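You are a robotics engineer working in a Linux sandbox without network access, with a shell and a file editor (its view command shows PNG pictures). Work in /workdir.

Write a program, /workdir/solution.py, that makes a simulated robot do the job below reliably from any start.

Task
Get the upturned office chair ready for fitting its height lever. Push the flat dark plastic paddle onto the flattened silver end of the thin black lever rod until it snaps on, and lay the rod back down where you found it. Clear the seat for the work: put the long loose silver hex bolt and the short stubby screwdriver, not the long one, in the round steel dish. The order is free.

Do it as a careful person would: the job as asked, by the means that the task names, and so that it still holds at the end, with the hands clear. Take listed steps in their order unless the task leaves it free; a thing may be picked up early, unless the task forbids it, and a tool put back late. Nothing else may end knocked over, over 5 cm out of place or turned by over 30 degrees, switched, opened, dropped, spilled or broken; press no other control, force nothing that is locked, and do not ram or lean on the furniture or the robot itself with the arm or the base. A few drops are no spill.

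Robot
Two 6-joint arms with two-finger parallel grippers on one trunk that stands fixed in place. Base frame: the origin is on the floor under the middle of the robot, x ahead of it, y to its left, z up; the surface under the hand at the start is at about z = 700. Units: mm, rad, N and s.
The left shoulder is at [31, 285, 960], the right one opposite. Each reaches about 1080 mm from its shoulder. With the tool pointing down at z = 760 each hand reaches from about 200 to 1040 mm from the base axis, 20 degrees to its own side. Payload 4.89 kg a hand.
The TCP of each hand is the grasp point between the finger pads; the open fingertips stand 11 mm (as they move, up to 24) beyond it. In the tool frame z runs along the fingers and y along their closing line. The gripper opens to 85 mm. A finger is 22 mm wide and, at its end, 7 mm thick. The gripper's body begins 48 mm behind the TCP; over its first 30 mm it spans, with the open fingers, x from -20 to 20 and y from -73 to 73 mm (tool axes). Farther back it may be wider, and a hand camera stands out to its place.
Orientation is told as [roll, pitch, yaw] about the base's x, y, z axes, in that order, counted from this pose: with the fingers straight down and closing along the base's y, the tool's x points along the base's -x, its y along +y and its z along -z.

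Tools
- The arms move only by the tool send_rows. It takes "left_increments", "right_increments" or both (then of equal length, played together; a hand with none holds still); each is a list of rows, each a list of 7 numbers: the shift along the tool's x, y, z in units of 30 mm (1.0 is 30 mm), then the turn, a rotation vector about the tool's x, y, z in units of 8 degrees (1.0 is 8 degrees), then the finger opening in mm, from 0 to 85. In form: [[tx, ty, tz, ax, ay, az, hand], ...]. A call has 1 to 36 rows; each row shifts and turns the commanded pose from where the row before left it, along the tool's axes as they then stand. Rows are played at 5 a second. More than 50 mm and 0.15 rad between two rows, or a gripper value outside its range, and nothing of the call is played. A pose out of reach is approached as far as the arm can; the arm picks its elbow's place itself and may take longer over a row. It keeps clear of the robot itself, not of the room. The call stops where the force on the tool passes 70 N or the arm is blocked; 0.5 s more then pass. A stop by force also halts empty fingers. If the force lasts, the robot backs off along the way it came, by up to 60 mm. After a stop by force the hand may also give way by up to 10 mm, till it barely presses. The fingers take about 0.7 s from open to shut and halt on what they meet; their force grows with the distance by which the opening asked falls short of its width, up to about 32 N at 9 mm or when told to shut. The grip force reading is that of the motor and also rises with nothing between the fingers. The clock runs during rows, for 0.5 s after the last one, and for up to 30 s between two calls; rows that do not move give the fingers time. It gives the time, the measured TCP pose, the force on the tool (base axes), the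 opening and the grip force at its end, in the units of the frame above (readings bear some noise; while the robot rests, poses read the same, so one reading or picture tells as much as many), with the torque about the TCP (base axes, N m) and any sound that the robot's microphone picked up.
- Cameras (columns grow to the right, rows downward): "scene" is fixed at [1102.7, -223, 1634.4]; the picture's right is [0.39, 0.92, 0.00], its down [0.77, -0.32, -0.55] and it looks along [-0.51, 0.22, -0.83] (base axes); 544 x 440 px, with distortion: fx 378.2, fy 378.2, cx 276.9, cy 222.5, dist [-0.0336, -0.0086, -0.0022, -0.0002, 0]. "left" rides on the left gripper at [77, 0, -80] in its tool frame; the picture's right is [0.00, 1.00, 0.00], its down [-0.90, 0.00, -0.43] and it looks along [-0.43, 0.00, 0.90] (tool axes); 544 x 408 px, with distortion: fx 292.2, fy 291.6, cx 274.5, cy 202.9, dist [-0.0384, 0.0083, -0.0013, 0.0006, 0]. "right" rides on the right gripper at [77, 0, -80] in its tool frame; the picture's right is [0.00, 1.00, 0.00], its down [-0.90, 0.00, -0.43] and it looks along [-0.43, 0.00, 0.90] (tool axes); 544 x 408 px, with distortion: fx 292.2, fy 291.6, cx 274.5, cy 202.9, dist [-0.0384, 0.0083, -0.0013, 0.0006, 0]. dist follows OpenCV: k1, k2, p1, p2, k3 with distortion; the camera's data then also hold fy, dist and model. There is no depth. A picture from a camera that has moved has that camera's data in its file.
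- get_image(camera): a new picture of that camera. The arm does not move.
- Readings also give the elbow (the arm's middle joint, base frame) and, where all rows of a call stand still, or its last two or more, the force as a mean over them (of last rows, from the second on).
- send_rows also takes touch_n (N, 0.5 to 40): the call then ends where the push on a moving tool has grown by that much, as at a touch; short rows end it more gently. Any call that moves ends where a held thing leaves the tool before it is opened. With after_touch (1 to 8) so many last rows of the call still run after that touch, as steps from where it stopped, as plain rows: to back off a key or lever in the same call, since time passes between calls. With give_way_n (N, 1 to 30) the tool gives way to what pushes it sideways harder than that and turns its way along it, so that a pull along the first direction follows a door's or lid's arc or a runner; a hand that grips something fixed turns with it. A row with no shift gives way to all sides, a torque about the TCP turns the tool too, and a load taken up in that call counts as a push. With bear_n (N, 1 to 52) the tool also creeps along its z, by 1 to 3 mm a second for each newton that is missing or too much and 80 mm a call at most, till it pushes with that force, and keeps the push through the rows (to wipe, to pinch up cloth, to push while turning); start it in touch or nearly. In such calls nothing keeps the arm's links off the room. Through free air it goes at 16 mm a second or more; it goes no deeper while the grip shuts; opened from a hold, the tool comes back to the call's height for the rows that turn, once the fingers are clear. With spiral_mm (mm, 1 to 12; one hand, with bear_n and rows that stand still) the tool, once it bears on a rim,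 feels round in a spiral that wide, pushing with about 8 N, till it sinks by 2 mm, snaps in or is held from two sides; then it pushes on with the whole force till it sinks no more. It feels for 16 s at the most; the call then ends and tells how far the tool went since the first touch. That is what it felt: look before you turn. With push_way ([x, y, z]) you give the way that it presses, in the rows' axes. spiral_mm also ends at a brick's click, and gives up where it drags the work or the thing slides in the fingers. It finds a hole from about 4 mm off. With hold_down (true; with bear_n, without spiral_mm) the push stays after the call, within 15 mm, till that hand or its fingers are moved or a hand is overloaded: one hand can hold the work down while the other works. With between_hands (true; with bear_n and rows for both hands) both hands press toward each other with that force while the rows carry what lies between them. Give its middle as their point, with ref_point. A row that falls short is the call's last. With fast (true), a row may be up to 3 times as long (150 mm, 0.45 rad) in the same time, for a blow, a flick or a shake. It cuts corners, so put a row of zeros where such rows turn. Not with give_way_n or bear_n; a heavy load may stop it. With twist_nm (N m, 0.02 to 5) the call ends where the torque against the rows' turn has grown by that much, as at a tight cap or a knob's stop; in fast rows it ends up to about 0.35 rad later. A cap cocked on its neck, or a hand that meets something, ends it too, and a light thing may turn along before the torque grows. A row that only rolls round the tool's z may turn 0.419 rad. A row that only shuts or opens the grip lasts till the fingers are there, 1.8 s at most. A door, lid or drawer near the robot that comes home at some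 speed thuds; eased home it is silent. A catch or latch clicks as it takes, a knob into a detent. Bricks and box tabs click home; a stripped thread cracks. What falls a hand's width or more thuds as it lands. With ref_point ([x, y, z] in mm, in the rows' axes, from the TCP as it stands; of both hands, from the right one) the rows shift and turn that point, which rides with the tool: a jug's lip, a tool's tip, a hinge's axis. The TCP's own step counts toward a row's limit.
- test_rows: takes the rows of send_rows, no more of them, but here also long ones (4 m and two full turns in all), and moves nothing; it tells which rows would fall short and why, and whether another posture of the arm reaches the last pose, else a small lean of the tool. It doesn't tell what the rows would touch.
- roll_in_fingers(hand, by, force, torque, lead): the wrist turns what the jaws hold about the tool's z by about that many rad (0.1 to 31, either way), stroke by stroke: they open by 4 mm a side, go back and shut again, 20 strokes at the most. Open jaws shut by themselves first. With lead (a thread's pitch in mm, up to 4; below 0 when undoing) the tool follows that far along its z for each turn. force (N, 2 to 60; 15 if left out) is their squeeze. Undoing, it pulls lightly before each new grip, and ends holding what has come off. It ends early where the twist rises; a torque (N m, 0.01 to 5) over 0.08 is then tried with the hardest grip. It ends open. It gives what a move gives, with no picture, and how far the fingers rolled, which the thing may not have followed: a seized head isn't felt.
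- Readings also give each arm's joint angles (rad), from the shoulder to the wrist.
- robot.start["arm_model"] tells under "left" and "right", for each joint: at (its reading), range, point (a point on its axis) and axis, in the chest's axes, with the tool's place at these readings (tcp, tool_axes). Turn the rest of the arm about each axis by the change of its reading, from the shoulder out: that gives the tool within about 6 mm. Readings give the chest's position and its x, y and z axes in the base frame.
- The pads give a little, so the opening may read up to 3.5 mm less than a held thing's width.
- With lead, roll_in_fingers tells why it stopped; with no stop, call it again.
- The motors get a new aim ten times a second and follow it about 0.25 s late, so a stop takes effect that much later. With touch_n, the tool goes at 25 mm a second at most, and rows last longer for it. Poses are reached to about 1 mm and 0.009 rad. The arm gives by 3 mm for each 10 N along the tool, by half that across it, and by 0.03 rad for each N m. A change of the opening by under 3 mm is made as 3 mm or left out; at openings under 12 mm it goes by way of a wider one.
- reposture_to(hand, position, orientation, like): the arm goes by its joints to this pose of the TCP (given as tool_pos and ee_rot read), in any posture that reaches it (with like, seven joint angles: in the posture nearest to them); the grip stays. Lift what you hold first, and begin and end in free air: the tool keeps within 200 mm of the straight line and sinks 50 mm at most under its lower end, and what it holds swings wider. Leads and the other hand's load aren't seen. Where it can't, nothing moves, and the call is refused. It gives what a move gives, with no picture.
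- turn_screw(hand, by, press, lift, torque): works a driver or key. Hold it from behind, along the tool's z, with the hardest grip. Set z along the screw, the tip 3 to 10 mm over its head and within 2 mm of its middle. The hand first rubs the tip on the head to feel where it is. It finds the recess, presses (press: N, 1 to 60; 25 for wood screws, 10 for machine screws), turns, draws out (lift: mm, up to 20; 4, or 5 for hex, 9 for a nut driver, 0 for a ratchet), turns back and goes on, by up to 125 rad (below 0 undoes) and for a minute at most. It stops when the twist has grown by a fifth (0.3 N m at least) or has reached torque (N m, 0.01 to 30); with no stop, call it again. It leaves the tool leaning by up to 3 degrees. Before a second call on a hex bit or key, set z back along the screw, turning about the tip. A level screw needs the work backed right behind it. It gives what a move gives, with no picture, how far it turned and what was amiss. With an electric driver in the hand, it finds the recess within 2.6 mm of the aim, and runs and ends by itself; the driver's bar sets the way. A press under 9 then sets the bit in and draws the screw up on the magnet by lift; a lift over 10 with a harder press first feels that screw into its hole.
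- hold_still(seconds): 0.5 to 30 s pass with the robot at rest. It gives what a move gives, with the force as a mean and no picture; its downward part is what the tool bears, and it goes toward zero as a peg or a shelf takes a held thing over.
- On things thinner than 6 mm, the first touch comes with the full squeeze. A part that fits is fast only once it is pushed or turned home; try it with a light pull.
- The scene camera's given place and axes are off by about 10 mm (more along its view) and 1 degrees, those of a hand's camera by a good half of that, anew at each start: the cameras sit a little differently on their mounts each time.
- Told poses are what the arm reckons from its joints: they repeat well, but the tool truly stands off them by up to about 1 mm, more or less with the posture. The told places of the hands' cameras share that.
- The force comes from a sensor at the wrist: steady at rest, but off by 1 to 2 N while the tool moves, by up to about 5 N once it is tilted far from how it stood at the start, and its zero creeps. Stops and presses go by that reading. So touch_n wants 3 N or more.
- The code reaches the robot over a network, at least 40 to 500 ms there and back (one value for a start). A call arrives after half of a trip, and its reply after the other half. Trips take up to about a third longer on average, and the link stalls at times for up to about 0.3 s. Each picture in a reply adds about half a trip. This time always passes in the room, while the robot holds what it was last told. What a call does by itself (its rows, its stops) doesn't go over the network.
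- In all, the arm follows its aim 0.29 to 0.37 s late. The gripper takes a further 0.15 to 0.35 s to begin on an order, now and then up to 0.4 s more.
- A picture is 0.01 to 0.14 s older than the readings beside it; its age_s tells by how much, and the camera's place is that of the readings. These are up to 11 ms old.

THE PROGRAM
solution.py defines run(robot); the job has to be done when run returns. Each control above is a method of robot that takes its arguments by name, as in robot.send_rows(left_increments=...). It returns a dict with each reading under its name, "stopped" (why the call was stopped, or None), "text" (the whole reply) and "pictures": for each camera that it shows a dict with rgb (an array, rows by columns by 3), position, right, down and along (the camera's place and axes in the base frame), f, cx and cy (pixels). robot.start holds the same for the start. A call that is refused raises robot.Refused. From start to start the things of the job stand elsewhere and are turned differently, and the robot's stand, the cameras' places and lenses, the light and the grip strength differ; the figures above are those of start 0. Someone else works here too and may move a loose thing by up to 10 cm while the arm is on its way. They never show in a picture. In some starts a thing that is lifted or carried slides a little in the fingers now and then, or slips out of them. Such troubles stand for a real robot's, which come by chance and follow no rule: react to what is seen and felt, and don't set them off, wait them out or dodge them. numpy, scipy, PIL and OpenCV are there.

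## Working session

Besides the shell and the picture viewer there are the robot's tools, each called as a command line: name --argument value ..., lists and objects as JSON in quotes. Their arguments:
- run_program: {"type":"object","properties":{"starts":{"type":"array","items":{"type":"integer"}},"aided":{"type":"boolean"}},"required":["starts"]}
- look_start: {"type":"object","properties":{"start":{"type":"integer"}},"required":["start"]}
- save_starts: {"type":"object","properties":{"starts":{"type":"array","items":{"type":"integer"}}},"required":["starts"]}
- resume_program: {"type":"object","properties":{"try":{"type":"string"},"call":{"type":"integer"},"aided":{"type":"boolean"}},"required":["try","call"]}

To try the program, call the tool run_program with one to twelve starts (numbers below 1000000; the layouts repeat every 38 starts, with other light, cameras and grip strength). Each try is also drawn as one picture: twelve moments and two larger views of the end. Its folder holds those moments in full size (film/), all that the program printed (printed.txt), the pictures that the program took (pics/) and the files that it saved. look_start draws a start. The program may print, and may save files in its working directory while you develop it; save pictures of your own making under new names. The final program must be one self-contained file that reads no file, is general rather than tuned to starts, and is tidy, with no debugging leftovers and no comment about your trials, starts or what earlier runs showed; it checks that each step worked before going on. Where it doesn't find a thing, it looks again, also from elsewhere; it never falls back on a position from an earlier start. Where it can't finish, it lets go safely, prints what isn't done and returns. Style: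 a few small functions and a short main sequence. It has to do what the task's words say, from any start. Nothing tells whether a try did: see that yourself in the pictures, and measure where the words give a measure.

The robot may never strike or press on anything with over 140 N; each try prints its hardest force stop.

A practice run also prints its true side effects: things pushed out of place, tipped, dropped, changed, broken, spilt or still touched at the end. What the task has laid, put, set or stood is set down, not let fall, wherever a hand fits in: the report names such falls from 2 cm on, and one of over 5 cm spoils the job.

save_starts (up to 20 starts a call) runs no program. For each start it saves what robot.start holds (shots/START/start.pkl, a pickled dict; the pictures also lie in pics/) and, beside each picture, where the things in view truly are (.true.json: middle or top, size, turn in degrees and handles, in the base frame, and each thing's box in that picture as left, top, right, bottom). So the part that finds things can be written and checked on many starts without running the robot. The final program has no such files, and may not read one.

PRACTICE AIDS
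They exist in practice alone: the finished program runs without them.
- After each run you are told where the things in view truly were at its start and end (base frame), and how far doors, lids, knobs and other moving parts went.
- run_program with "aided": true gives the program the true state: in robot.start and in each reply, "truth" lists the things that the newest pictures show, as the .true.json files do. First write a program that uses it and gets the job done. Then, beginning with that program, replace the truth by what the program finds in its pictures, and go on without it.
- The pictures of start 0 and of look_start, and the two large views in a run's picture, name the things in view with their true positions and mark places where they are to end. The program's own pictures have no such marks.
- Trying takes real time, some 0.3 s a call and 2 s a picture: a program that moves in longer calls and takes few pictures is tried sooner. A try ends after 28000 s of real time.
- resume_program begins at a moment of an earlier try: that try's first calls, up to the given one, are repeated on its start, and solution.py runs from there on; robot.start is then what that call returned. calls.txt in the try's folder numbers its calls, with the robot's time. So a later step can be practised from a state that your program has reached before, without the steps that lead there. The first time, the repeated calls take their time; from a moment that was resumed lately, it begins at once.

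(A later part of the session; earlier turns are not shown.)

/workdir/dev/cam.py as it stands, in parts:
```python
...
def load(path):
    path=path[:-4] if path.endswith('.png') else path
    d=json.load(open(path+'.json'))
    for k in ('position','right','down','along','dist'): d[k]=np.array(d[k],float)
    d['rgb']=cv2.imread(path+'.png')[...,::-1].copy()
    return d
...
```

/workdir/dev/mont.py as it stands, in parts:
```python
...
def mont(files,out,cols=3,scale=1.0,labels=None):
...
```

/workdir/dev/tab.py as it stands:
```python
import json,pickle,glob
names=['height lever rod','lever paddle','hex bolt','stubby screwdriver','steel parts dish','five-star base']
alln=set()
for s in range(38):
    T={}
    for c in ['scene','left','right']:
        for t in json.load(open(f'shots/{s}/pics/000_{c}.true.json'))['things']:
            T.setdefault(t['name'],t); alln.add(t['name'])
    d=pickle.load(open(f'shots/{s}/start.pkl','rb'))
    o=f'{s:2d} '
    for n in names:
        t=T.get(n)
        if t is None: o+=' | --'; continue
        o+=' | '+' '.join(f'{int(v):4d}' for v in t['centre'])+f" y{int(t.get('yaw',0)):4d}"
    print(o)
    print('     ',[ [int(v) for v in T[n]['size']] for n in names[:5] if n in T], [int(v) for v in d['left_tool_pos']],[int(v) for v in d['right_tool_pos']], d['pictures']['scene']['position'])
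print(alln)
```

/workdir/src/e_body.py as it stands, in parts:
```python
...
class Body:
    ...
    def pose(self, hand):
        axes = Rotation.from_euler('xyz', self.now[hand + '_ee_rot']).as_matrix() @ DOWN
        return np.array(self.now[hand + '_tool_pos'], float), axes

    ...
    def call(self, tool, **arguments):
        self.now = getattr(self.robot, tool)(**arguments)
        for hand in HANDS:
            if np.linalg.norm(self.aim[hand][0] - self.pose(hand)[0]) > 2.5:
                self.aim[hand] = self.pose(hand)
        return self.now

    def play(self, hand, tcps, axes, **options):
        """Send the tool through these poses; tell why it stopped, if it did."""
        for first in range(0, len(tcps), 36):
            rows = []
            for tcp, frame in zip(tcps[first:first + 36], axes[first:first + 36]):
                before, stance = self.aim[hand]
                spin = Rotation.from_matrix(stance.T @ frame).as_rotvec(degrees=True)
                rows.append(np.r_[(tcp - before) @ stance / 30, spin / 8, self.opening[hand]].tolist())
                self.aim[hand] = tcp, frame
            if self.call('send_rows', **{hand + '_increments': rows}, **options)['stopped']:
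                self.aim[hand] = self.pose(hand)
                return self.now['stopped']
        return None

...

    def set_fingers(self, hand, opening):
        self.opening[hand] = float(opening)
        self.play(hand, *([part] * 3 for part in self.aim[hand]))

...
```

```bash
cd /workdir && cat dev/env.py dev/collect.py dev/cam.py dev/mont.py; python3 dev/tab.py
```

```text
import sys,re,pickle,json,glob,time,os; sys.path.insert(0,'/workdir/dev')
_src=''.join(open(f).read() for f in sorted(glob.glob('/workdir/src/*.py')))
exec(compile(_src,'solution','exec'))
import cam as C
from mont import mont
def true_chair(s):
    o,R=C.bench(s); p=o+R@[572,239.3,770]
    return Place(*p,np.degrees(np.arctan2(R[1,0],R[0,0]))+15.3)
def start_of(s): return pickle.load(open(f'/workdir/shots/{s}/start.pkl','rb'))
def start_views(s):
    st=start_of(s); bl=[]
    for h in HANDS:
        a=Arm(h,st); P=a.postures(st[h+'_tool_pos'],DOWN); ax,l,b=a.unfold(P)
        bl.append(l[0]); fb=np.r_[finger_balls(85)+[0,0,0,5],PALM_BALLS[:2]]; bl.append(carried(fb,P[:,:3],ax)[0])
    return [View(p,blockers=np.concatenate(bl)) for p in st['pictures'].values()]
def show(col,g=0.6):
    im=np.nan_to_num(np.exp(col)-6,nan=0).clip(0,255); im=(255*(im/255)**g).astype(np.uint8)[...,::-1].copy()
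    im[np.isnan(col[...,0])]=(90,0,90); return im

def run(robot):
    import pickle, time
    T = {t['name']: t for t in robot.start['truth']}
    b = Body(robot); log = []
    def keep(tag, v):
        if v is None: print('no view', tag); return
        log.append((tag, v.picture, v.blockers)); return v
    for hand in HANDS:
        arm = b.arms[hand]
        b.go(hand, arm.postures([430, -230 * arm.side, 1150], tool_axes(10 * arm.side, 35))[0])
    for hand in HANDS: keep('chair ' + hand, b.look(hand))
    keep('chair scene', b.look('scene'))
    rod = T['height lever rod']; a = rod['yaw'] + 90
    b.room.chair = chair = Place(*Place(*rod['centre'][:2], SEAT, a).world([572, 239.3, 0]), a + 15.3)
    for hand in HANDS:
        b.park(other(hand))
        way = unit((b.arms[hand].base - chair.point) * [1, 1, 0]); spot = chair.point * [1, 1, 0] + 500 * way + BENCH * UP
        ahead = np.degrees(np.arctan2(-way[1], -way[0]))
        vs = [keep('cal ' + hand, b.look_at(spot, d, [hand], slant=s, bearing=ahead + y)) for d, s, y in ((420, 10, 0), (260, 20, -60), (260, 20, 60), (230, 40, 0))]
        b.mount[hand], n = fit_mount([v.picture for v in vs if v], spot); print(hand, b.mount[hand].round(3), n)
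    for u, v in ((-110, 110), (-100, -130)):
        keep('seat', b.look_at(chair.world([u, v, 0]), 290))
    r = robot.get_image(camera='scene'); T.update({t['name']: t for t in r['truth']})
    for n in ('hex bolt', 'stubby screwdriver', 'steel parts dish', 'lever paddle', 'height lever rod'):
        if n not in T: continue
        c = np.array(T[n]['centre'])
        for slant in (0, 30): keep('near ' + n, b.look_at(c, 260 if n in ('steel parts dish', 'height lever rod') else 190, slant=slant))
    pickle.dump((log, b.mount), open('views.pkl', 'wb'))
import json,cv2,numpy as np
def load(path):
    path=path[:-4] if path.endswith('.png') else path
    d=json.load(open(path+'.json'))
    for k in ('position','right','down','along','dist'): d[k]=np.array(d[k],float)
    d['rgb']=cv2.imread(path+'.png')[...,::-1].copy()
    return d
def K(c): return np.array([[c['f'],0,c['cx']],[0,c['fy'],c['cy']],[0,0,1.]])
def Rc(c): return np.array([c['right'],c['down'],c['along']])
def proj(c,P):
    P=np.asarray(P,float); q=(P-c['position'])@Rc(c).T
    x=q[...,0]/q[...,2]; y=q[...,1]/q[...,2]; k1,k2,p1,p2,k3=c['dist']; r2=x*x+y*y; g=1+k1*r2+k2*r2*r2
    return np.stack([c['f']*(x*g+2*p1*x*y+p2*(r2+2*x*x))+c['cx'],c['fy']*(y*g+p1*(r2+2*y*y)+2*p2*x*y)+c['cy']],-1)
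def ray(c,uv):
    uv=np.asarray(uv,float); n=cv2.undistortPoints(uv.reshape(-1,1,2),K(c),c['dist']).reshape(-1,2)
    d=np.c_[n,np.ones(len(n))]@Rc(c); return d.reshape(uv.shape[:-1]+(3,))
def onz(c,uv,z):
    d=ray(c,uv); return c['position']+d*((z-c['position'][2])/d[...,2])[...,None]
def plane(c,o,u,v,ur,vr,res):
    a=np.arange(ur[0],ur[1],res); b=np.arange(vr[0],vr[1],res)
    P=np.array(o,float)+a[None,:,None]*np.array(u,float)+b[:,None,None]*np.array(v,float)
    m=proj(c,P).astype(np.float32)
    return cv2.remap(c['rgb'],m[...,0],m[...,1],cv2.INTER_CUBIC)
def grid(im,ur,vr,res,step=10):
    im=np.ascontiguousarray(im)
    for a in np.arange(np.ceil(ur[0]/step)*step,ur[1],step):
        x=int(round((a-ur[0])/res)); im[::4,min(x,im.shape[1]-1)]=(255,255,0); cv2.putText(im,str(int(a)),(x+1,10),0,0.35,(255,255,0))
    for b in np.arange(np.ceil(vr[0]/step)*step,vr[1],step):
        y=int(round((b-vr[0])/res)); im[min(y,im.shape[0]-1),::4]=(255,255,0); cv2.putText(im,str(int(b)),(0,y-1),0,0.35,(255,255,0))
    return im
def gam(im,g=0.6): return (255*(im/255.)**g).astype(np.uint8)
def bench(s):
    s=s%38
    for c in ['scene','left','right']:
        for t in json.load(open(f'/workdir/shots/{s}/pics/000_{c}.true.json'))['things']:
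            if t['name']=='height lever rod':
                a=np.radians(t['yaw']+90)
                return np.array([t['centre'][0],t['centre'][1],0.]),np.array([[np.cos(a),-np.sin(a),0],[np.sin(a),np.cos(a),0],[0,0,1]])
def things(s):
    T={}
    for c in ['scene','left','right']:
        for t in json.load(open(f'/workdir/shots/{s%38}/pics/000_{c}.true.json'))['things']: T.setdefault(t['name'],t)
    return T
import sys,cv2,numpy as np
def mont(files,out,cols=3,scale=1.0,labels=None):
    ims=[cv2.imread(f) if isinstance(f,str) else f for f in files]
    h=max(i.shape[0] for i in ims); w=max(i.shape[1] for i in ims)
    rows=(len(ims)+cols-1)//cols
    M=np.zeros((rows*h,cols*w,3),np.uint8)
    for k,i in enumerate(ims):
        i=i.copy()
        if labels: cv2.putText(i,str(labels[k]),(4,16),0,0.55,(0,255,255),1,cv2.LINE_AA)
        M[k//cols*h:k//cols*h+i.shape[0],k%cols*w:k%cols*w+i.shape[1]]=i
    if scale!=1: M=cv2.resize(M,None,fx=scale,fy=scale,interpolation=cv2.INTER_AREA if scale<1 else cv2.INTER_CUBIC)
    cv2.imwrite(out,M)
if __name__=='__main__':
    mont(sys.argv[4:],sys.argv[1],int(sys.argv[2]),float(sys.argv[3]),[f.split('/')[-1][:-4] for f in sys.argv[4:]])
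 0  |  386 -124  708 y -90 |  441 -300  707 y -90 |  845  163  779 y   5 |  976  -78  786 y-105 |  470  249  721 y  42 |  958  115 1168 y   0
      [[20, 20, 274], [46, 14, 77], [58, 20, 17], [95, 32, 32], [150, 146, 42]] [529, 183, 1063] [613, -297, 1082] [1102.7 -223.  1634.4]
 1  |  586 -124  708 y -90 |  641 -300  707 y -90 |  973  184  779 y  13 |  970   88  786 y 153 |  617  241  721 y -94 | --
      [[20, 20, 274], [46, 14, 77], [58, 20, 17], [95, 32, 32], [150, 146, 42]] [550, 235, 1063] [726, -275, 987] [1126.2 -407.1 1519.6]
 2  |  486  -74  708 y -90 |  541 -250  707 y -90 |  984  353  779 y -50 |  946  112  786 y 147 |  472  306  721 y -81 | --
      [[20, 20, 274], [46, 14, 77], [58, 20, 17], [95, 32, 32], [150, 146, 42]] [556, 289, 994] [614, -190, 1052] [ 875.1  807.  1405.4]
 3  |  536  -24  708 y -90 |  591 -200  707 y -90 |  880  380  779 y -39 | 1011  167  786 y  38 |  619  180  721 y -49 | --
      [[20, 20, 274], [46, 14, 77], [58, 20, 17], [95, 32, 32], [150, 146, 42]] [618, 439, 1068] [549, -107, 1054] [1072.8 -485.9 1483.1]
 4  |  536  -74  708 y -90 |  591 -250  707 y -90 |  946  194  779 y 105 |  964   61  786 y-165 |  527  179  721 y   2 | --
      [[20, 20, 274], [46, 14, 77], [58, 20, 17], [95, 32, 32], [150, 146, 42]] [693, 256, 983] [721, -316, 1006] [1381.3 -241.5 1847.6]
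 5  |  486  -24  708 y -90 |  541 -200  707 y -90 |  937  251  779 y -28 | 1046   31  786 y-102 |  547  376  721 y -56 | 1058  215 1168 y   0
      [[20, 20, 274], [46, 14, 77], [58, 20, 17], [95, 32, 32], [150, 146, 42]] [698, 404, 1006] [549, -107, 1009] [1097.3 -481.  1486.4]
 6  |  336 -174  708 y -90 |  391 -350  707 y -90 |  752  168  779 y  38 |  961  -73  786 y  28 |  361   96  721 y 143 |  908   65 1168 y   0
      [[20, 20, 274], [46, 14, 77], [58, 20, 17], [95, 32, 32], [150, 146, 42]] [533, 170, 1065] [699, -383, 984] [ 293.4  651.5 1397.7]
 7  |  536  -24  708 y -90 |  591 -200  707 y -90 |  936  385  779 y 109 |  979  107  786 y 120 |  677  182  721 y 117 | --
      [[20, 20, 274], [46, 14, 77], [58, 20, 17], [95, 32, 32], [150, 146, 42]] [647, 285, 1077] [647, -219, 1025] [1150.  -326.7 1508.1]
 8  |  536  -74  708 y -90 |  591 -250  707 y -90 |  984  293  779 y -75 | 1011  150  786 y -51 |  643   36  721 y 175 | --
      [[20, 20, 274], [46, 14, 77], [58, 20, 17], [95, 32, 32], [150, 146, 42]] [673, 253, 1046] [536, -162, 1094] [1283.4 -523.9 1829.9]
 9  |  397   -7  708 y-135 | -- |  868  -54  779 y-148 |  968 -424  786 y -23 |  792  215  721 y-153 |  971 -242 1168 y   0
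      [[20, 20, 274], [58, 20, 17], [95, 32, 32], [150, 146, 42]] [539, 148, 1086] [606, -328, 1029] [1496.1   93.4 1987.6]
10  |  536  -24  708 y -90 |  591 -200  707 y -90 |  981  363  779 y-155 |  990   44  786 y -66 |  677  375  721 y -43 | --
      [[20, 20, 274], [46, 14, 77], [58, 20, 17], [95, 32, 32], [150, 146, 42]] [657, 464, 985] [589, -166, 1086] [1124.7 -401.1 1496.1]
11  |  536  -24  708 y -90 |  591 -200  707 y -90 |  929  245  779 y -85 | 1012  163  786 y 144 |  630  369  721 y  55 | --
      [[20, 20, 274], [46, 14, 77], [58, 20, 17], [95, 32, 32], [150, 146, 42]] [545, 269, 1032] [553, -90, 1091] [1193.8 -387.5 1485.7]
12  |  536  -74  708 y -90 |  591 -250  707 y -90 |  964  285  779 y -10 |  942   61  786 y-161 |  544  238  721 y 173 | --
      [[20, 20, 274], [46, 14, 77], [58, 20, 17], [95, 32, 32], [150, 146, 42]] [565, 271, 1044] [661, -241, 1031] [ 907.   620.3 1502.6]
13  |  586  -24  708 y -90 |  641 -200  707 y -90 | 1015  429  779 y  13 | 1045  229  786 y -64 |  664  419  721 y  66 | --
      [[20, 20, 274], [46, 14, 77], [58, 20, 17], [95, 32, 32], [150, 146, 42]] [531, 348, 1087] [554, -77, 1052] [ 272.2  799.7 1393.2]
14  |  586  -24  708 y -90 |  641 -200  707 y -90 | 1018  221  779 y 164 | 1007   96  786 y -63 |  713  107  721 y-116 | --
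      [[20, 20, 274], [46, 14, 77], [58, 20, 17], [95, 32, 32], [150, 146, 42]] [525, 196, 1004] [533, -170, 993] [1251.5 -486.8 1864.6]
15  |  536 -124  708 y -90 |  591 -300  707 y -90 | 1021  113  779 y-112 |  993    0  786 y-110 |  643  246  721 y -97 | --
      [[20, 20, 274], [46, 14, 77], [58, 20, 17], [95, 32, 32], [150, 146, 42]] [615, 302, 1029] [588, -191, 1079] [ 982.2  594.9 1499.7]
16  |  536  -24  708 y -90 |  591 -200  707 y -90 |  883  354  779 y-173 |  954  154  786 y-164 |  542   93  721 y 101 | --
      [[20, 20, 274], [46, 14, 77], [58, 20, 17], [95, 32, 32], [150, 146, 42]] [501, 319, 1017] [541, -146, 1064] [ 876.3  771.9 1865.7]
17  |  586  -24  708 y -90 |  641 -200  707 y -90 |  997  198  779 y  10 |  995  290  786 y-179 |  600   89  721 y   5 | --
      [[20, 20, 274], [46, 14, 77], [58, 20, 17], [95, 32, 32], [150, 146, 42]] [694, 412, 1038] [603, -217, 1018] [1148.6  762.  1819.9]
18  |  586  -74  708 y -90 |  641 -250  707 y -90 | 1028  145  779 y  70 | 1034   -3  786 y -77 |  573  289  721 y  93 | --
      [[20, 20, 274], [46, 14, 77], [58, 20, 17], [95, 32, 32], [150, 146, 42]] [520, 206, 1031] [607, -241, 991] [ 218.4  648.8 1343.7]
19  |  486  -74  708 y -90 |  541 -250  707 y -90 |  872  286  779 y-152 |  971   19  786 y -69 |  525  156  721 y -23 | --
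      [[20, 20, 274], [46, 14, 77], [58, 20, 17], [95, 32, 32], [150, 146, 42]] [631, 276, 1027] [608, -164, 1004] [1200.5 -296.9 1479.5]
20  |  536  -74  708 y -90 |  591 -250  707 y -90 | 1013  142  779 y -71 |  968  -17  786 y-178 |  618  309  721 y -44 | --
      [[20, 20, 274], [46, 14, 77], [58, 20, 17], [95, 32, 32], [150, 146, 42]] [601, 259, 1063] [532, -173, 1063] [ 437.7  817.2 1374.8]
21  |  536  -74  708 y -90 |  591 -250  707 y -90 |  917  282  779 y  -5 | 1005   23  786 y  71 |  566  377  721 y  10 | --
      [[20, 20, 274], [46, 14, 77], [58, 20, 17], [95, 32, 32], [150, 146, 42]] [575, 244, 1021] [686, -230, 996] [1030.5 -628.6 1362.5]
22  |  536 -124  708 y -90 |  591 -300  707 y -90 | 1002 -103  779 y -35 |  970   15  786 y -40 |  658   17  721 y -44 | --
      [[20, 20, 274], [46, 14, 77], [58, 20, 17], [95, 32, 32], [150, 146, 42]] [538, 157, 1006] [501, -250, 1083] [1214.3 -298.7 1476.4]
23  |  536  -24  708 y -90 |  591 -200  707 y -90 | 1011  223  779 y-143 |  988   18  786 y  84 |  600  232  721 y -66 | --
      [[20, 20, 274], [46, 14, 77], [58, 20, 17], [95, 32, 32], [150, 146, 42]] [651, 324, 1012] [571, -232, 1059] [1001.5 -572.5 1430.7]
24  |  536 -124  708 y -90 |  591 -300  707 y -90 |  895  230  779 y -27 |  976  -11  786 y-169 |  668  110  721 y   9 | --
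      [[20, 20, 274], [46, 14, 77], [58, 20, 17], [95, 32, 32], [150, 146, 42]] [673, 224, 1028] [520, -206, 1085] [ 914.1 -997.4 1579.4]
25  |  436  -74  708 y -90 |  491 -250  707 y -90 |  850  170  779 y-177 | 1011  -11  786 y -75 |  497  281  721 y -21 | --
      [[20, 20, 274], [46, 14, 77], [58, 20, 17], [95, 32, 32], [150, 146, 42]] [524, 197, 1013] [705, -321, 1025] [ 890.9  712.6 1439.9]
26  |  468   -7  708 y-135 |  383 -171  707 y-135 | 1026  -40  779 y-102 |  980 -403  786 y -33 |  763  322  721 y  42 | --
      [[20, 20, 274], [46, 14, 77], [58, 20, 17], [95, 32, 32], [150, 146, 42]] [535, 168, 1070] [624, -322, 984] [ 945.1  643.7 1526.8]
27  |  536  -24  708 y -90 |  591 -200  707 y -90 | 1035   21  779 y -64 |  994  174  786 y 106 |  529   95  721 y -99 | --
      [[20, 20, 274], [46, 14, 77], [58, 20, 17], [95, 32, 32], [150, 146, 42]] [678, 341, 1045] [626, -217, 1070] [ 985.3 -627.  1328.9]
28  |  536 -124  708 y -90 |  591 -300  707 y -90 |  896  155  779 y -57 | 1024  -93  786 y-115 |  637   52  721 y  93 | --
      [[20, 20, 274], [46, 14, 77], [58, 20, 17], [95, 32, 32], [150, 146, 42]] [601, 264, 1069] [565, -345, 1056] [ 992.7 -859.1 1723.1]
29  |  586  -24  708 y -90 |  641 -200  707 y -90 | 1000  296  779 y  42 | 1080  155  786 y   5 |  685  371  721 y -35 | --
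      [[20, 20, 274], [46, 14, 77], [58, 20, 17], [95, 32, 32], [150, 146, 42]] [529, 328, 1066] [532, -176, 1019] [ 797.4 -446.5 1652.4]
30  |  586  -24  708 y -90 |  641 -200  707 y -90 | 1035   25  779 y-104 |  984  352  786 y  77 |  573  263  721 y 149 | --
      [[20, 20, 274], [46, 14, 77], [58, 20, 17], [95, 32, 32], [150, 146, 42]] [513, 224, 1042] [529, -185, 1061] [1103.6 1063.8 1513. ]
31  |  486  -74  708 y -90 |  541 -250  707 y -90 |  955  -41  779 y  34 |  939  119  786 y -65 |  582  153  721 y 159 | --
      [[20, 20, 274], [46, 14, 77], [58, 20, 17], [95, 32, 32], [150, 146, 42]] [532, 173, 1064] [621, -326, 1033] [1050.6 -623.  1336.9]
32  |  586 -124  708 y -90 |  641 -300  707 y -90 | 1054 -107  779 y-155 |  975  153  786 y-160 |  747   58  721 y -92 | --
      [[20, 20, 274], [46, 14, 77], [58, 20, 17], [95, 32, 32], [150, 146, 42]] [526, 192, 1022] [670, -411, 1082] [1188.7 -492.3 1524.2]
33  |  536  -24  708 y -90 |  591 -200  707 y -90 |  973  406  779 y-120 | 1022   68  786 y  99 |  577  162  721 y -37 | --
      [[20, 20, 274], [46, 14, 77], [58, 20, 17], [95, 32, 32], [150, 146, 42]] [574, 339, 1065] [583, -236, 1035] [1242.  -544.5 1820.3]
34  |  486  -74  708 y -90 |  541 -250  707 y -90 |  849  219  779 y -42 |  965  -25  786 y 154 |  596  132  721 y  63 | --
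      [[20, 20, 274], [46, 14, 77], [58, 20, 17], [95, 32, 32], [150, 146, 42]] [611, 252, 1044] [670, -303, 1037] [ 432.2 -749.  1303.2]
35  |  486  -74  708 y -90 |  541 -250  707 y -90 |  952   75  779 y-111 |  929  -11  786 y  -5 |  490  297  721 y-170 | 1058  165 1168 y   0
      [[20, 20, 274], [46, 14, 77], [58, 20, 17], [95, 32, 32], [150, 146, 42]] [628, 206, 1048] [513, -224, 1081] [1092.2 -380.2 1508.1]
36  |  536  -74  708 y -90 |  591 -250  707 y -90 |  994  352  779 y-168 |  917  150  786 y 171 |  599  288  721 y -31 | --
      [[20, 20, 274], [46, 14, 77], [58, 20, 17], [95, 32, 32], [150, 146, 42]] [543, 260, 995] [538, -156, 1013] [1211.5 -459.1 1447.6]
37  |  586 -124  708 y -90 |  641 -300  707 y -90 | 1004  154  779 y  83 |  984   77  786 y   5 |  712  286  721 y-150 | --
      [[20, 20, 274], [46, 14, 77], [58, 20, 17], [95, 32, 32], [150, 146, 42]] [554, 291, 1047] [623, -192, 1075] [ 932.8  755.9 1888.1]
{'keeper tab washer', 'stubby screwdriver', 'worn castor wheel', 'third castor wheel', 'spare castor', 'near right plate screw', 'five-star base', 'height lever rod', 'gas lift column', 'castor', 'near left plate screw', 'gas lift socket', 'job card', 'tool drawer', 'spare castor wheel', 'lever keeper screw', 'hex bolt', 'steel parts dish', 'cross-head screwdriver', 'parts drawer', 'sponge', 'worn castor', 'tilt tension knob', 'lever paddle', 'hammer'}
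```

View /workdir/start0/pics/000_scene.png

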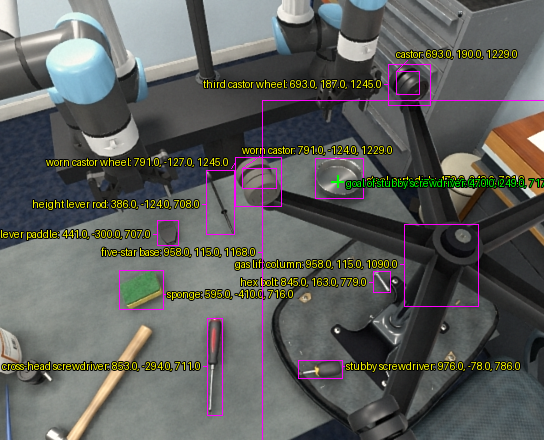

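```bash
cd /workdir && ls runs runs/010_start4 runs/010_start4/pics; cat runs/010_start4/printed.txt | tail -20; cat dev/e5.py; cat dev/lib0.py
```

```text
runs:
002_start1
004_start3
005_start25
006_start3
007_start3
008_start3
009_start3
010_start4
010_start9

runs/010_start4:
calls.txt
film
film.png
pics
printed.txt
solution.py

runs/010_start4/pics:
000_left.json
000_left.png
000_right.json
000_right.png
000_scene.json
000_scene.png
004_left.json
004_left.png
005_right.json
005_right.png
006_scene.json
006_scene.png
010_left.json
010_left.png
012_left.json
012_left.png
015_left.json
015_left.png
017_left.json
017_left.png
021_right.json
021_right.png
024_right.json
024_right.png
026_right.json
026_right.png
029_right.json
029_right.png
032_left.json
032_left.png
035_right.json
035_right.png
036_scene.json
036_scene.png
038_left.json
038_left.png
040_left.json
040_left.png
043_right.json
043_right.png
045_left.json
045_left.png
048_right.json
048_right.png
052_right.json
052_right.png
  File "solution.py", line 578, in look_at
    if self.reach(hand, posture):
       ~~~~~~~~~~^^^^^^^^^^^^^^^
  File "solution.py", line 586, in reach
    self.go(hand, goal)
    ~~~~~~~^^^^^^^^^^^^
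  File "solution.py", line 540, in go
    stopped = self.play(hand, path[:, :3], self.arms[hand].unfold(path)[0])
  File "solution.py", line 495, in play
    if self.call('send_rows', **{hand + '_increments': rows}, **options)['stopped']:
       ~~~~~~~~~^^^^^^^^^^^^^^^^^^^^^^^^^^^^^^^^^^^^^^^^^^^^^^^^^^^^^^^^
  File "solution.py", line 480, in call
    self.now = getattr(self.robot, tool)(**arguments)
               ~~~~~~~~~~~~~~~~~~~~~~~~~^^^^^^^^^^^^^
           ~~~~~~~~~~~~^^
Refused: row 11 steps farther than a row can; nothing moved
def run(robot):
    b = Bot(robot); b.grip = {'left': 0., 'right': 0.}
    def log(tag):
        r = b.last
        print(tag, 'L', r['left_tool_pos'], r['left_ee_rot'], r['left_force'], 'R', r['right_tool_pos'], r['right_ee_rot'], r['right_force'], r['stopped'])
        extra = [l for l in r['text'].split('\n') if not l.startswith(('left', 'right', 'chest', 'time'))]
        if extra: print('   ', extra)
    def see():
        r = robot.get_image(camera='scene')
        print([(t['centre'], t['yaw'], t['tilt']) for t in r['truth'] if t['name'] in ('height lever rod', 'lever paddle')])
    b.last = robot.hold_still(seconds=0.5); log('start'); see()
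    p, R = b.pose('right'); d = R.T @ [1, 0, 0.04]

    def log(tag):
        r = b.last
        extra = [l for l in r['text'].split('\n') if not l.startswith(('left', 'right', 'chest', 'time'))]
        print(tag, (np.array(r['left_tool_pos']) - r['right_tool_pos']).round(1), r['right_force'], r['left_ft_torque'], extra)
    for i in range(18):
        b.last = robot.send_rows(right_increments=[[*(d * 2.2 / 30), 0, 0, 0, 0]]); log('push')
        if 'snap' in b.last['text']: break
    see()
import numpy as np, cv2, pickle, os, sys, time
from scipy.spatial.transform import Rotation as Rot
DOWN = np.diag([-1., 1., -1.])
def rpy2R(rpy): return Rot.from_euler('xyz', rpy).as_matrix() @ DOWN
def R2rpy(R): return Rot.from_matrix(R @ DOWN.T).as_euler('xyz')
def Rz(a): return Rot.from_euler('z', a, degrees=True).as_matrix()
def Ry(a): return Rot.from_euler('y', a, degrees=True).as_matrix()
def Rx(a): return Rot.from_euler('x', a, degrees=True).as_matrix()
class Bot:
    def __init__(s, robot):
        s.r = robot; s.last = robot.start; s.grip = {'left': 85., 'right': 85.}; s.n = 0
    def pose(s, h):
        return np.array(s.last[h + '_tool_pos'], float), rpy2R(s.last[h + '_ee_rot'])
    def rows(s, h, p1, R1, grip=None, step=40., ang=0.13):
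        p0, R0 = s.pose(h)
        if grip is not None: s.grip[h] = grip
        rv = Rot.from_matrix(R0.T @ R1).as_rotvec()
        n = max(1, int(np.ceil(max(np.linalg.norm(p1 - p0) / step, np.linalg.norm(rv) / ang))))
        out = []; R = R0
        for i in range(n):
            out.append([*(R.T @ (p1 - p0) / n / 30), *(np.degrees(rv) / n / 8), s.grip[h]])
            R = R @ Rot.from_rotvec(rv / n).as_matrix()
        return [[float(v) for v in r] for r in out]
    def move(s, h, p1, R1, grip=None, step=40., ang=0.13, **kw):
        rows = s.rows(h, np.array(p1, float), R1, grip, step, ang)
        for i in range(0, len(rows), 36):
            s.last = s.r.send_rows(**{h + '_increments': rows[i:i + 36]}, **kw)
            if s.last['stopped']: print('STOP', s.last['stopped']); break
        p, R = s.pose(h)
        print(h, 'err', (p - p1).round(1), np.degrees(Rot.from_matrix(R.T @ R1).magnitude()).round(2), 'F', s.last[h + '_force'], 'q', s.last[h + '_joint angles'], 'gap', s.last[h + '_finger_gap'])
        return s.last
    def snap(s, cam, name):
        r = s.r.get_image(camera=cam)
        pickle.dump(r, open(f'{name}.pkl', 'wb'))
        return r
def truth(robot, name):
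    return [t for t in robot.start['truth'] if t['name'] == name][0]
```

```bash
cd /workdir && python3 - <<'E'
s=open('src/e_body.py').read()
old=s[s.index('    def play(self'):s.index('    def set_fingers')]
new='''    def rows(self, hand, tcps, axes, step=45.):
        """Rows that lead the tool through these poses, each with the pose at which it ends."""
        rows, (before, stance) = [], self.aim[hand]
        for tcp, frame in zip(tcps, axes):
            spin = Rotation.from_matrix(stance.T @ frame).as_rotvec()
            count = int(max(np.linalg.norm(tcp - before) / step, np.linalg.norm(spin) / 0.14)) + 1
            shift, small_turn = (tcp - before) / count, Rotation.from_rotvec(spin / count).as_matrix()
            for _ in range(count):
                row = np.r_[shift @ stance / 30, np.degrees(spin / count) / 8, self.opening[hand]]
                before, stance = before + shift, stance @ small_turn
                rows.append((row.tolist(), (before, stance)))
        return rows

    def play(self, hand, tcps, axes, step=45., **options):
        """Send the tool through these poses; tell why it stopped, if it did."""
        rows = self.rows(hand, tcps, axes, step)
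        for first in range(0, len(rows), 36):
            batch, poses = zip(*rows[first:first + 36])
            self.aim[hand] = poses[-1]
            if self.call('send_rows', **{hand + '_increments': list(batch)}, **options)['stopped']:
                self.aim[hand] = self.pose(hand)
                return self.now['stopped']
        return None

    def slide(self, hand, tcp, axes=None, step=15., **options):
        """Move the tool in a straight line; tell why it stopped, if it did."""
        return self.play(hand, [tcp], [self.aim[hand][1] if axes is None else axes], step, **options)

'''
open('src/e_body.py','w').write(s.replace(old,new))
E
sed -i 's/^    T = {t\[/    np.set_printoptions(precision=3, suppress=True)\n    T = {t[/' dev/collect.py
cat src/*.py dev/collect.py > solution.py; python3 dev/mont.py v/m.png 4 0.7 runs/010_start4/pics/0{04,05,06,32,35,38,40,43,45,48,52}_*.png
```

```text
(no output)
```

View /workdir/v/m.png

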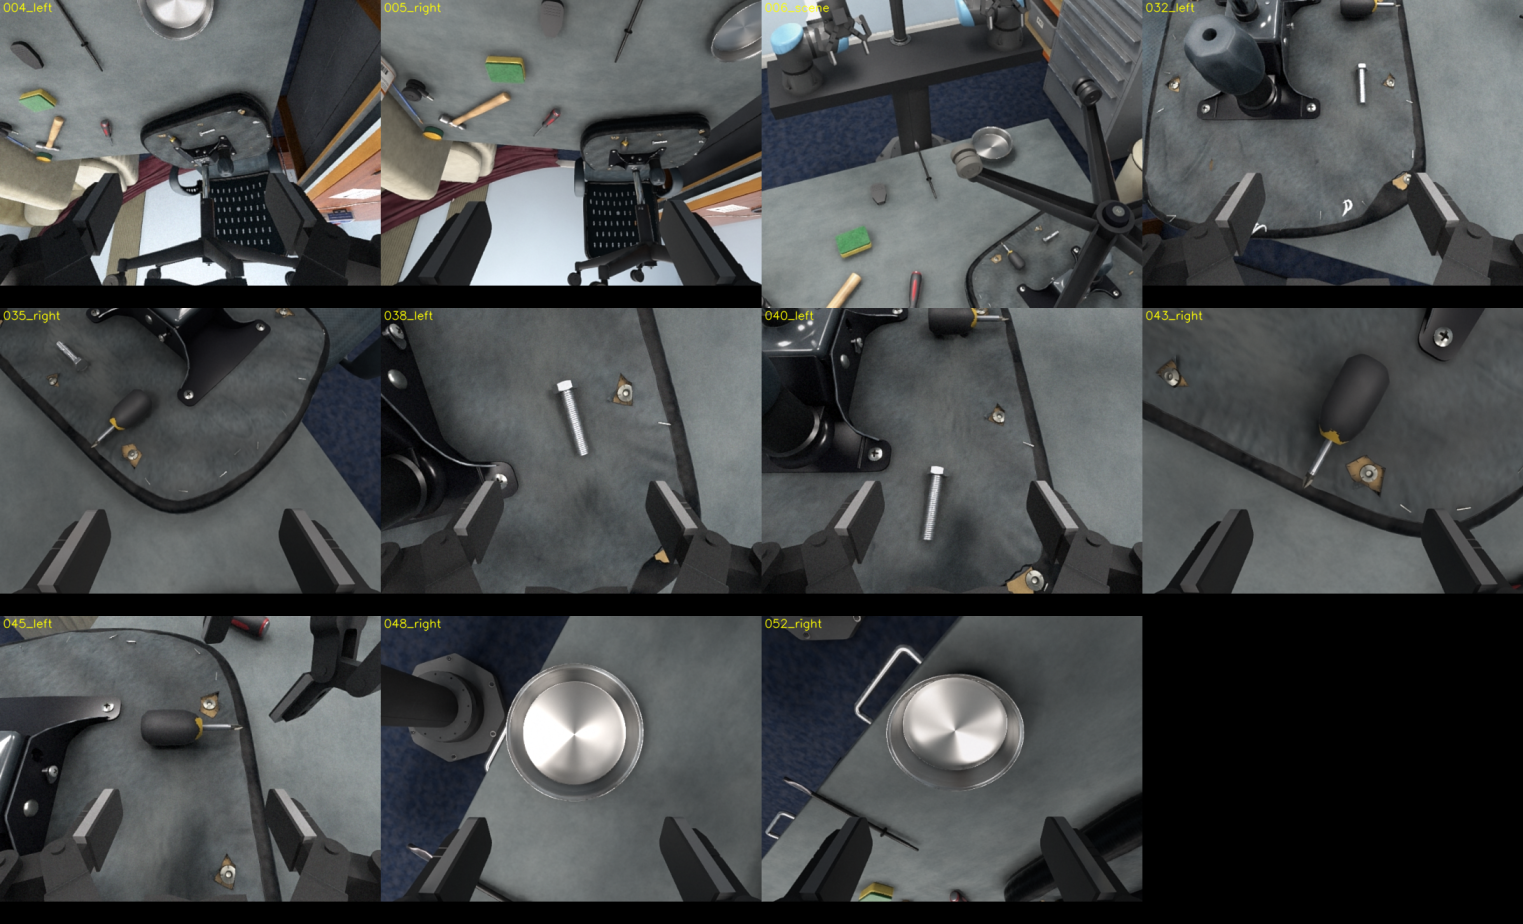

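run_program --starts '[9,29,6,13]' --aided true

```text
start 9: the program ran to its end; ended at 73 s after 44 calls; force stops 0; side effects: none; picture: runs/011_start9/film.png
truly, at the start (base frame, mm): height lever rod middle [397.0, -7.0, 708.0], turned -135.0 degrees; hex bolt middle [868.0, -54.0, 779.0], turned -148.0 degrees; steel parts dish middle [792.0, 215.0, 721.0], turned -153.0 degrees; stubby screwdriver middle [968.0, -424.0, 786.0], turned -23.0 degrees; worn castor middle [684.0, -293.0, 1229.0], turned -135.0 degrees; worn castor wheel middle [682.0, -296.0, 1245.0], turned to -0.0 degrees (shut 0.0, open 360.0); cross-head screwdriver middle [608.0, -457.0, 711.0], turned -67.0 degrees; near right plate screw middle [858.0, -288.0, 767.0], turned -119.0 degrees; castor middle [836.0, -1.0, 1229.0], turned -135.0 degrees; third castor wheel middle [834.0, -4.0, 1245.0], turned to -0.0 degrees (shut 0.0, open 360.0); gas lift column middle [971.0, -242.0, 1090.0], slid to 69.2 (shut 0.0, open 100.0); five-star base middle [971.0, -242.0, 1168.0], turned to -0.0 degrees (shut 0.0, open 360.0); lever keeper screw middle [921.0, -233.0, 792.0], turned to 0.0 degrees (shut 0.0, open 1080.0); keeper tab washer middle [925.0, -233.0, 789.0], turned to -0.0 degrees (shut 0.0, open 180.0); sponge middle [343.0, -357.0, 716.0]; castor middle [915.0, -528.0, 1229.0], turned -135.0 degrees
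truly, at the end (base frame, mm): height lever rod middle [397.0, -7.0, 708.0], turned -135.0 degrees; hex bolt middle [868.0, -54.0, 779.0], turned -148.0 degrees; steel parts dish middle [792.0, 215.0, 721.0], turned -153.0 degrees; stubby screwdriver middle [968.0, -424.0, 786.0], turned -23.0 degrees; far right plate screw middle [990.0, -362.0, 767.0], turned -119.0 degrees; gas lift socket middle [985.0, -217.0, 849.0], turned to -0.0 degrees (shut 0.0, open 12.0); tilt mechanism middle [973.0, -238.0, 793.0], turned -119.0 degrees; upturned chair seat middle [954.0, -206.0, 735.0], turned -119.0 degrees; tilt tension knob middle [1013.0, -168.0, 864.0], turned to 720.0 degrees (shut 0.0, open 2160.0); lever paddle middle [312.0, -171.0, 707.0], turned -135.0 degrees; far left plate screw middle [1089.0, -188.0, 767.0], turned -119.0 degrees; gas lift column middle [971.0, -242.0, 1090.0], slid to 69.2 (shut 0.0, open 100.0); cross-head screwdriver middle [608.0, -457.0, 711.0], turned -67.0 degrees; five-star base middle [971.0, -242.0, 1168.0], turned to -0.0 degrees (shut 0.0, open 360.0); tool drawer middle [588.0, 69.0, 591.0], slid to 0.0 (shut 0.0, open 330.0); sponge middle [343.0, -357.0, 716.0]
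truly, parts that move: worn castor wheel turns from 0 (shut) to 360 (open) degrees: -0 at the start, -0 to -0 on the way, -0 at the end; third castor wheel turns from 0 (shut) to 360 (open) degrees: -0 at the start, -0 to -0 on the way, -0 at the end; gas lift column slides from 0 (shut) to 100 (open) mm: 69.2 at the start, 69.2 to 69.2 on the way, 69.2 at the end; five-star base turns from 0 (shut) to 360 (open) degrees: -0 at the start, -0 to -0 on the way, -0 at the end; lever keeper screw turns from 0 (shut) to 1080 (open) degrees: 0 at the start, 0 to 0 on the way, 0 at the end; keeper tab washer turns from 0 (shut) to 180 (open) degrees: -0 at the start, -0 to -0 on the way, -0 at the end; first castor wheel turns from 0 (shut) to 360 (open) degrees: -0 at the start, -0 to -0 on the way, -0 at the end; gas lift socket turns from 0 (shut) to 12 (open) degrees: -0 at the start, -0 to -0 on the way, -0 at the end
left [ 0.932  4.073  0.003  0.004 -0.001  0.001] 636
right [-0.911 -1.168  8.863  0.001 -0.012  0.004] 534

start 29: the program ran to its end; ended at 85 s after 48 calls; force stops 0; side effects: none; picture: runs/011_start29/film.png
truly, at the start (base frame, mm): height lever rod middle [586.0, -24.0, 708.0], turned -90.0 degrees; hex bolt middle [1000.0, 296.0, 779.0], turned 42.0 degrees; steel parts dish middle [685.0, 371.0, 721.0], turned -35.0 degrees; stubby screwdriver middle [1080.0, 155.0, 786.0], turned 5.0 degrees; lever paddle middle [641.0, -200.0, 707.0], turned -90.0 degrees; castor middle [893.0, 290.0, 1229.0], turned -90.0 degrees; third castor wheel middle [893.0, 287.0, 1245.0], turned to -0.0 degrees (shut 0.0, open 360.0); sponge middle [795.0, -310.0, 716.0]
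truly, at the end (base frame, mm): height lever rod middle [586.0, -24.0, 708.0], turned -90.0 degrees; hex bolt middle [1000.0, 296.0, 779.0], turned 42.0 degrees; steel parts dish middle [685.0, 371.0, 721.0], turned -35.0 degrees; stubby screwdriver middle [1080.0, 155.0, 786.0], turned 5.0 degrees; lever paddle middle [641.0, -200.0, 707.0], turned -90.0 degrees; tool drawer middle [667.0, 164.0, 591.0], slid to 0.0 (shut 0.0, open 330.0); sponge middle [795.0, -310.0, 716.0]
truly, parts that move: third castor wheel turns from 0 (shut) to 360 (open) degrees: -0 at the start, -0 to -0 on the way, -0 at the end; tool drawer slides from 0 (shut) to 330 (open) mm: 0 at the start, 0 to 0 on the way, 0 at the end; worn castor wheel turns from 0 (shut) to 360 (open) degrees: 0 at the start, 0 to 0 on the way, 0 at the end; parts drawer slides from 0 (shut) to 330 (open) mm: 0 at the start, 0 to 0 on the way, 0 at the end; tilt tension knob turns from 0 (shut) to 2160 (open) degrees: 720 at the start, 720 to 720 on the way, 720 at the end; gas lift socket turns from 0 (shut) to 12 (open) degrees: -0 at the start, -0 to -0 on the way, -0 at the end; lever keeper screw turns from 0 (shut) to 1080 (open) degrees: 0 at the start, 0 to 0 on the way, 0 at the end; keeper tab washer turns from 0 (shut) to 180 (open) degrees: -0 at the start, -0 to -0 on the way, -0 at the end
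left [-2.347 -2.229  6.478  0.006  0.009  0.006] 371
right [ 0.812 -5.493 -3.088 -0.01  -0.002 -0.004] 808

start 6: the program ran to its end; ended at 118 s after 56 calls; force stops 0; side effects: none; picture: runs/011_start6/film.png
truly, at the start (base frame, mm): height lever rod middle [336.0, -174.0, 708.0], turned -90.0 degrees; hex bolt middle [752.0, 168.0, 779.0], turned 38.0 degrees; steel parts dish middle [361.0, 96.0, 721.0], turned 143.0 degrees; stubby screwdriver middle [961.0, -73.0, 786.0], turned 28.0 degrees; third castor wheel middle [642.0, 137.0, 1245.0], turned to -0.0 degrees (shut 0.0, open 360.0); cross-head screwdriver middle [803.0, -344.0, 711.0], turned -22.0 degrees; sponge middle [545.0, -460.0, 716.0]; gas lift column middle [908.0, 65.0, 1090.0], slid to 69.2 (shut 0.0, open 100.0); five-star base middle [908.0, 65.0, 1168.0], turned to -0.0 degrees (shut 0.0, open 360.0); near left plate screw middle [807.0, 146.0, 767.0], turned -75.0 degrees; tilt tension knob middle [885.0, 147.0, 864.0], turned to 720.0 degrees (shut 0.0, open 2160.0); hammer middle [755.0, -585.0, 716.0], turned -49.0 degrees; lever paddle middle [391.0, -350.0, 707.0], turned -90.0 degrees; near right plate screw middle [860.0, -47.0, 767.0], turned -75.0 degrees; gas lift socket middle [900.0, 93.0, 849.0], turned to -0.0 degrees (shut 0.0, open 12.0); spare castor middle [674.0, -734.0, 724.0], turned -60.0 degrees
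truly, at the end (base frame, mm): height lever rod middle [336.0, -174.0, 708.0], turned -90.0 degrees; hex bolt middle [752.0, 168.0, 779.0], turned 38.0 degrees; steel parts dish middle [361.0, 96.0, 721.0], turned 143.0 degrees; stubby screwdriver middle [961.0, -73.0, 786.0], turned 28.0 degrees; tool drawer middle [417.0, 14.0, 591.0], slid to 0.0 (shut 0.0, open 330.0); lever paddle middle [391.0, -350.0, 707.0], turned -90.0 degrees; castor middle [642.0, 140.0, 1229.0], turned -90.0 degrees
truly, parts that move: third castor wheel turns from 0 (shut) to 360 (open) degrees: -0 at the start, -0 to -0 on the way, -0 at the end; gas lift column slides from 0 (shut) to 100 (open) mm: 69.2 at the start, 69.2 to 69.2 on the way, 69.2 at the end; five-star base turns from 0 (shut) to 360 (open) degrees: -0 at the start, -0 to -0 on the way, -0 at the end; tilt tension knob turns from 0 (shut) to 2160 (open) degrees: 720 at the start, 720 to 720 on the way, 720 at the end; gas lift socket turns from 0 (shut) to 12 (open) degrees: -0 at the start, -0 to -0 on the way, -0 at the end; spare castor wheel turns from 0 (shut) to 360 (open) degrees: -0 at the start, -0 to -0 on the way, -0 at the end; worn castor wheel turns from 0 (shut) to 360 (open) degrees: -0 at the start, -0 to -0 on the way, -0 at the end; parts drawer slides from 0 (shut) to 330 (open) mm: 0 at the start, 0 to 0 on the way, 0 at the end
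left [-4.286 -0.409  2.129  0.011  0.     0.009] 407
right [  1.738  -0.522 -15.91    0.001  -0.002  -0.001] 632

start 13: the program ran to its end; ended at 90 s after 48 calls; force stops 0; side effects: none; picture: runs/011_start13/film.png
truly, at the start (base frame, mm): height lever rod middle [586.0, -24.0, 708.0], turned -90.0 degrees; hex bolt middle [1015.0, 429.0, 779.0], turned 13.0 degrees; steel parts dish middle [664.0, 419.0, 721.0], turned 66.0 degrees; stubby screwdriver middle [1045.0, 229.0, 786.0], turned -64.0 degrees; lever paddle middle [641.0, -200.0, 707.0], turned -90.0 degrees; castor middle [893.0, 290.0, 1229.0], turned -90.0 degrees; third castor wheel middle [893.0, 287.0, 1245.0], turned to -0.0 degrees (shut 0.0, open 360.0)
truly, at the end (base frame, mm): height lever rod middle [586.0, -24.0, 708.0], turned -90.0 degrees; hex bolt middle [1015.0, 429.0, 779.0], turned 13.0 degrees; steel parts dish middle [664.0, 419.0, 721.0], turned 66.0 degrees; stubby screwdriver middle [1045.0, 229.0, 786.0], turned -64.0 degrees; lever paddle middle [641.0, -200.0, 707.0], turned -90.0 degrees; sponge middle [795.0, -310.0, 716.0]; parts drawer middle [667.0, -370.0, 591.0], slid to 0.0 (shut 0.0, open 330.0); tool drawer middle [667.0, 164.0, 591.0], slid to 0.0 (shut 0.0, open 330.0); castor middle [893.0, 290.0, 1229.0], turned -90.0 degrees; third castor wheel middle [893.0, 287.0, 1245.0], turned to -0.0 degrees (shut 0.0, open 360.0)
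truly, parts that move: third castor wheel turns from 0 (shut) to 360 (open) degrees: -0 at the start, -0 to -0 on the way, -0 at the end; tool drawer slides from 0 (shut) to 330 (open) mm: 0 at the start, 0 to 0 on the way, 0 at the end; worn castor wheel turns from 0 (shut) to 360 (open) degrees: -0 at the start, -0 to -0 on the way, -0 at the end; parts drawer slides from 0 (shut) to 330 (open) mm: 0 at the start, 0 to 0 on the way, 0 at the end; tilt tension knob turns from 0 (shut) to 2160 (open) degrees: 720 at the start, 720 to 720 on the way, 720 at the end; gas lift socket turns from 0 (shut) to 12 (open) degrees: -0 at the start, -0 to -0 on the way, -0 at the end; lever keeper screw turns from 0 (shut) to 1080 (open) degrees: 0 at the start, 0 to 0 on the way, 0 at the end; keeper tab washer turns from 0 (shut) to 180 (open) degrees: -0 at the start, -0 to -0 on the way, -0 at the end
left [-0.604 -7.957 -3.391 -0.006 -0.01  -0.005] 558
right [-1.134  1.004 -7.795 -0.004 -0.004 -0.009] 651
```

```bash
cd /workdir && cat > dev/data.py <<'E'
exec(open('/workdir/dev/env.py').read())
def load_run(d):
    log,mount=pickle.load(open(d+'/views.pkl','rb'))
    out=[]
    for tag,pic,bl in log:
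        cam=pic.get('camera')
        out.append((tag,pic,bl))
    return out,mount
E
python3 - <<'E'
exec(open('/workdir/dev/data.py').read())
log,m=load_run('runs/011_start6')
print(log[0][1].keys())
mont([p['rgb'][...,::-1] for t,p,b in log],'v/m.png',6,0.55,[t for t,p,b in log])
E
```

```text
dict_keys(['position', 'right', 'down', 'along', 'f', 'cx', 'cy', 'fy', 'dist', 'model', 'age_s', 'rgb'])
```

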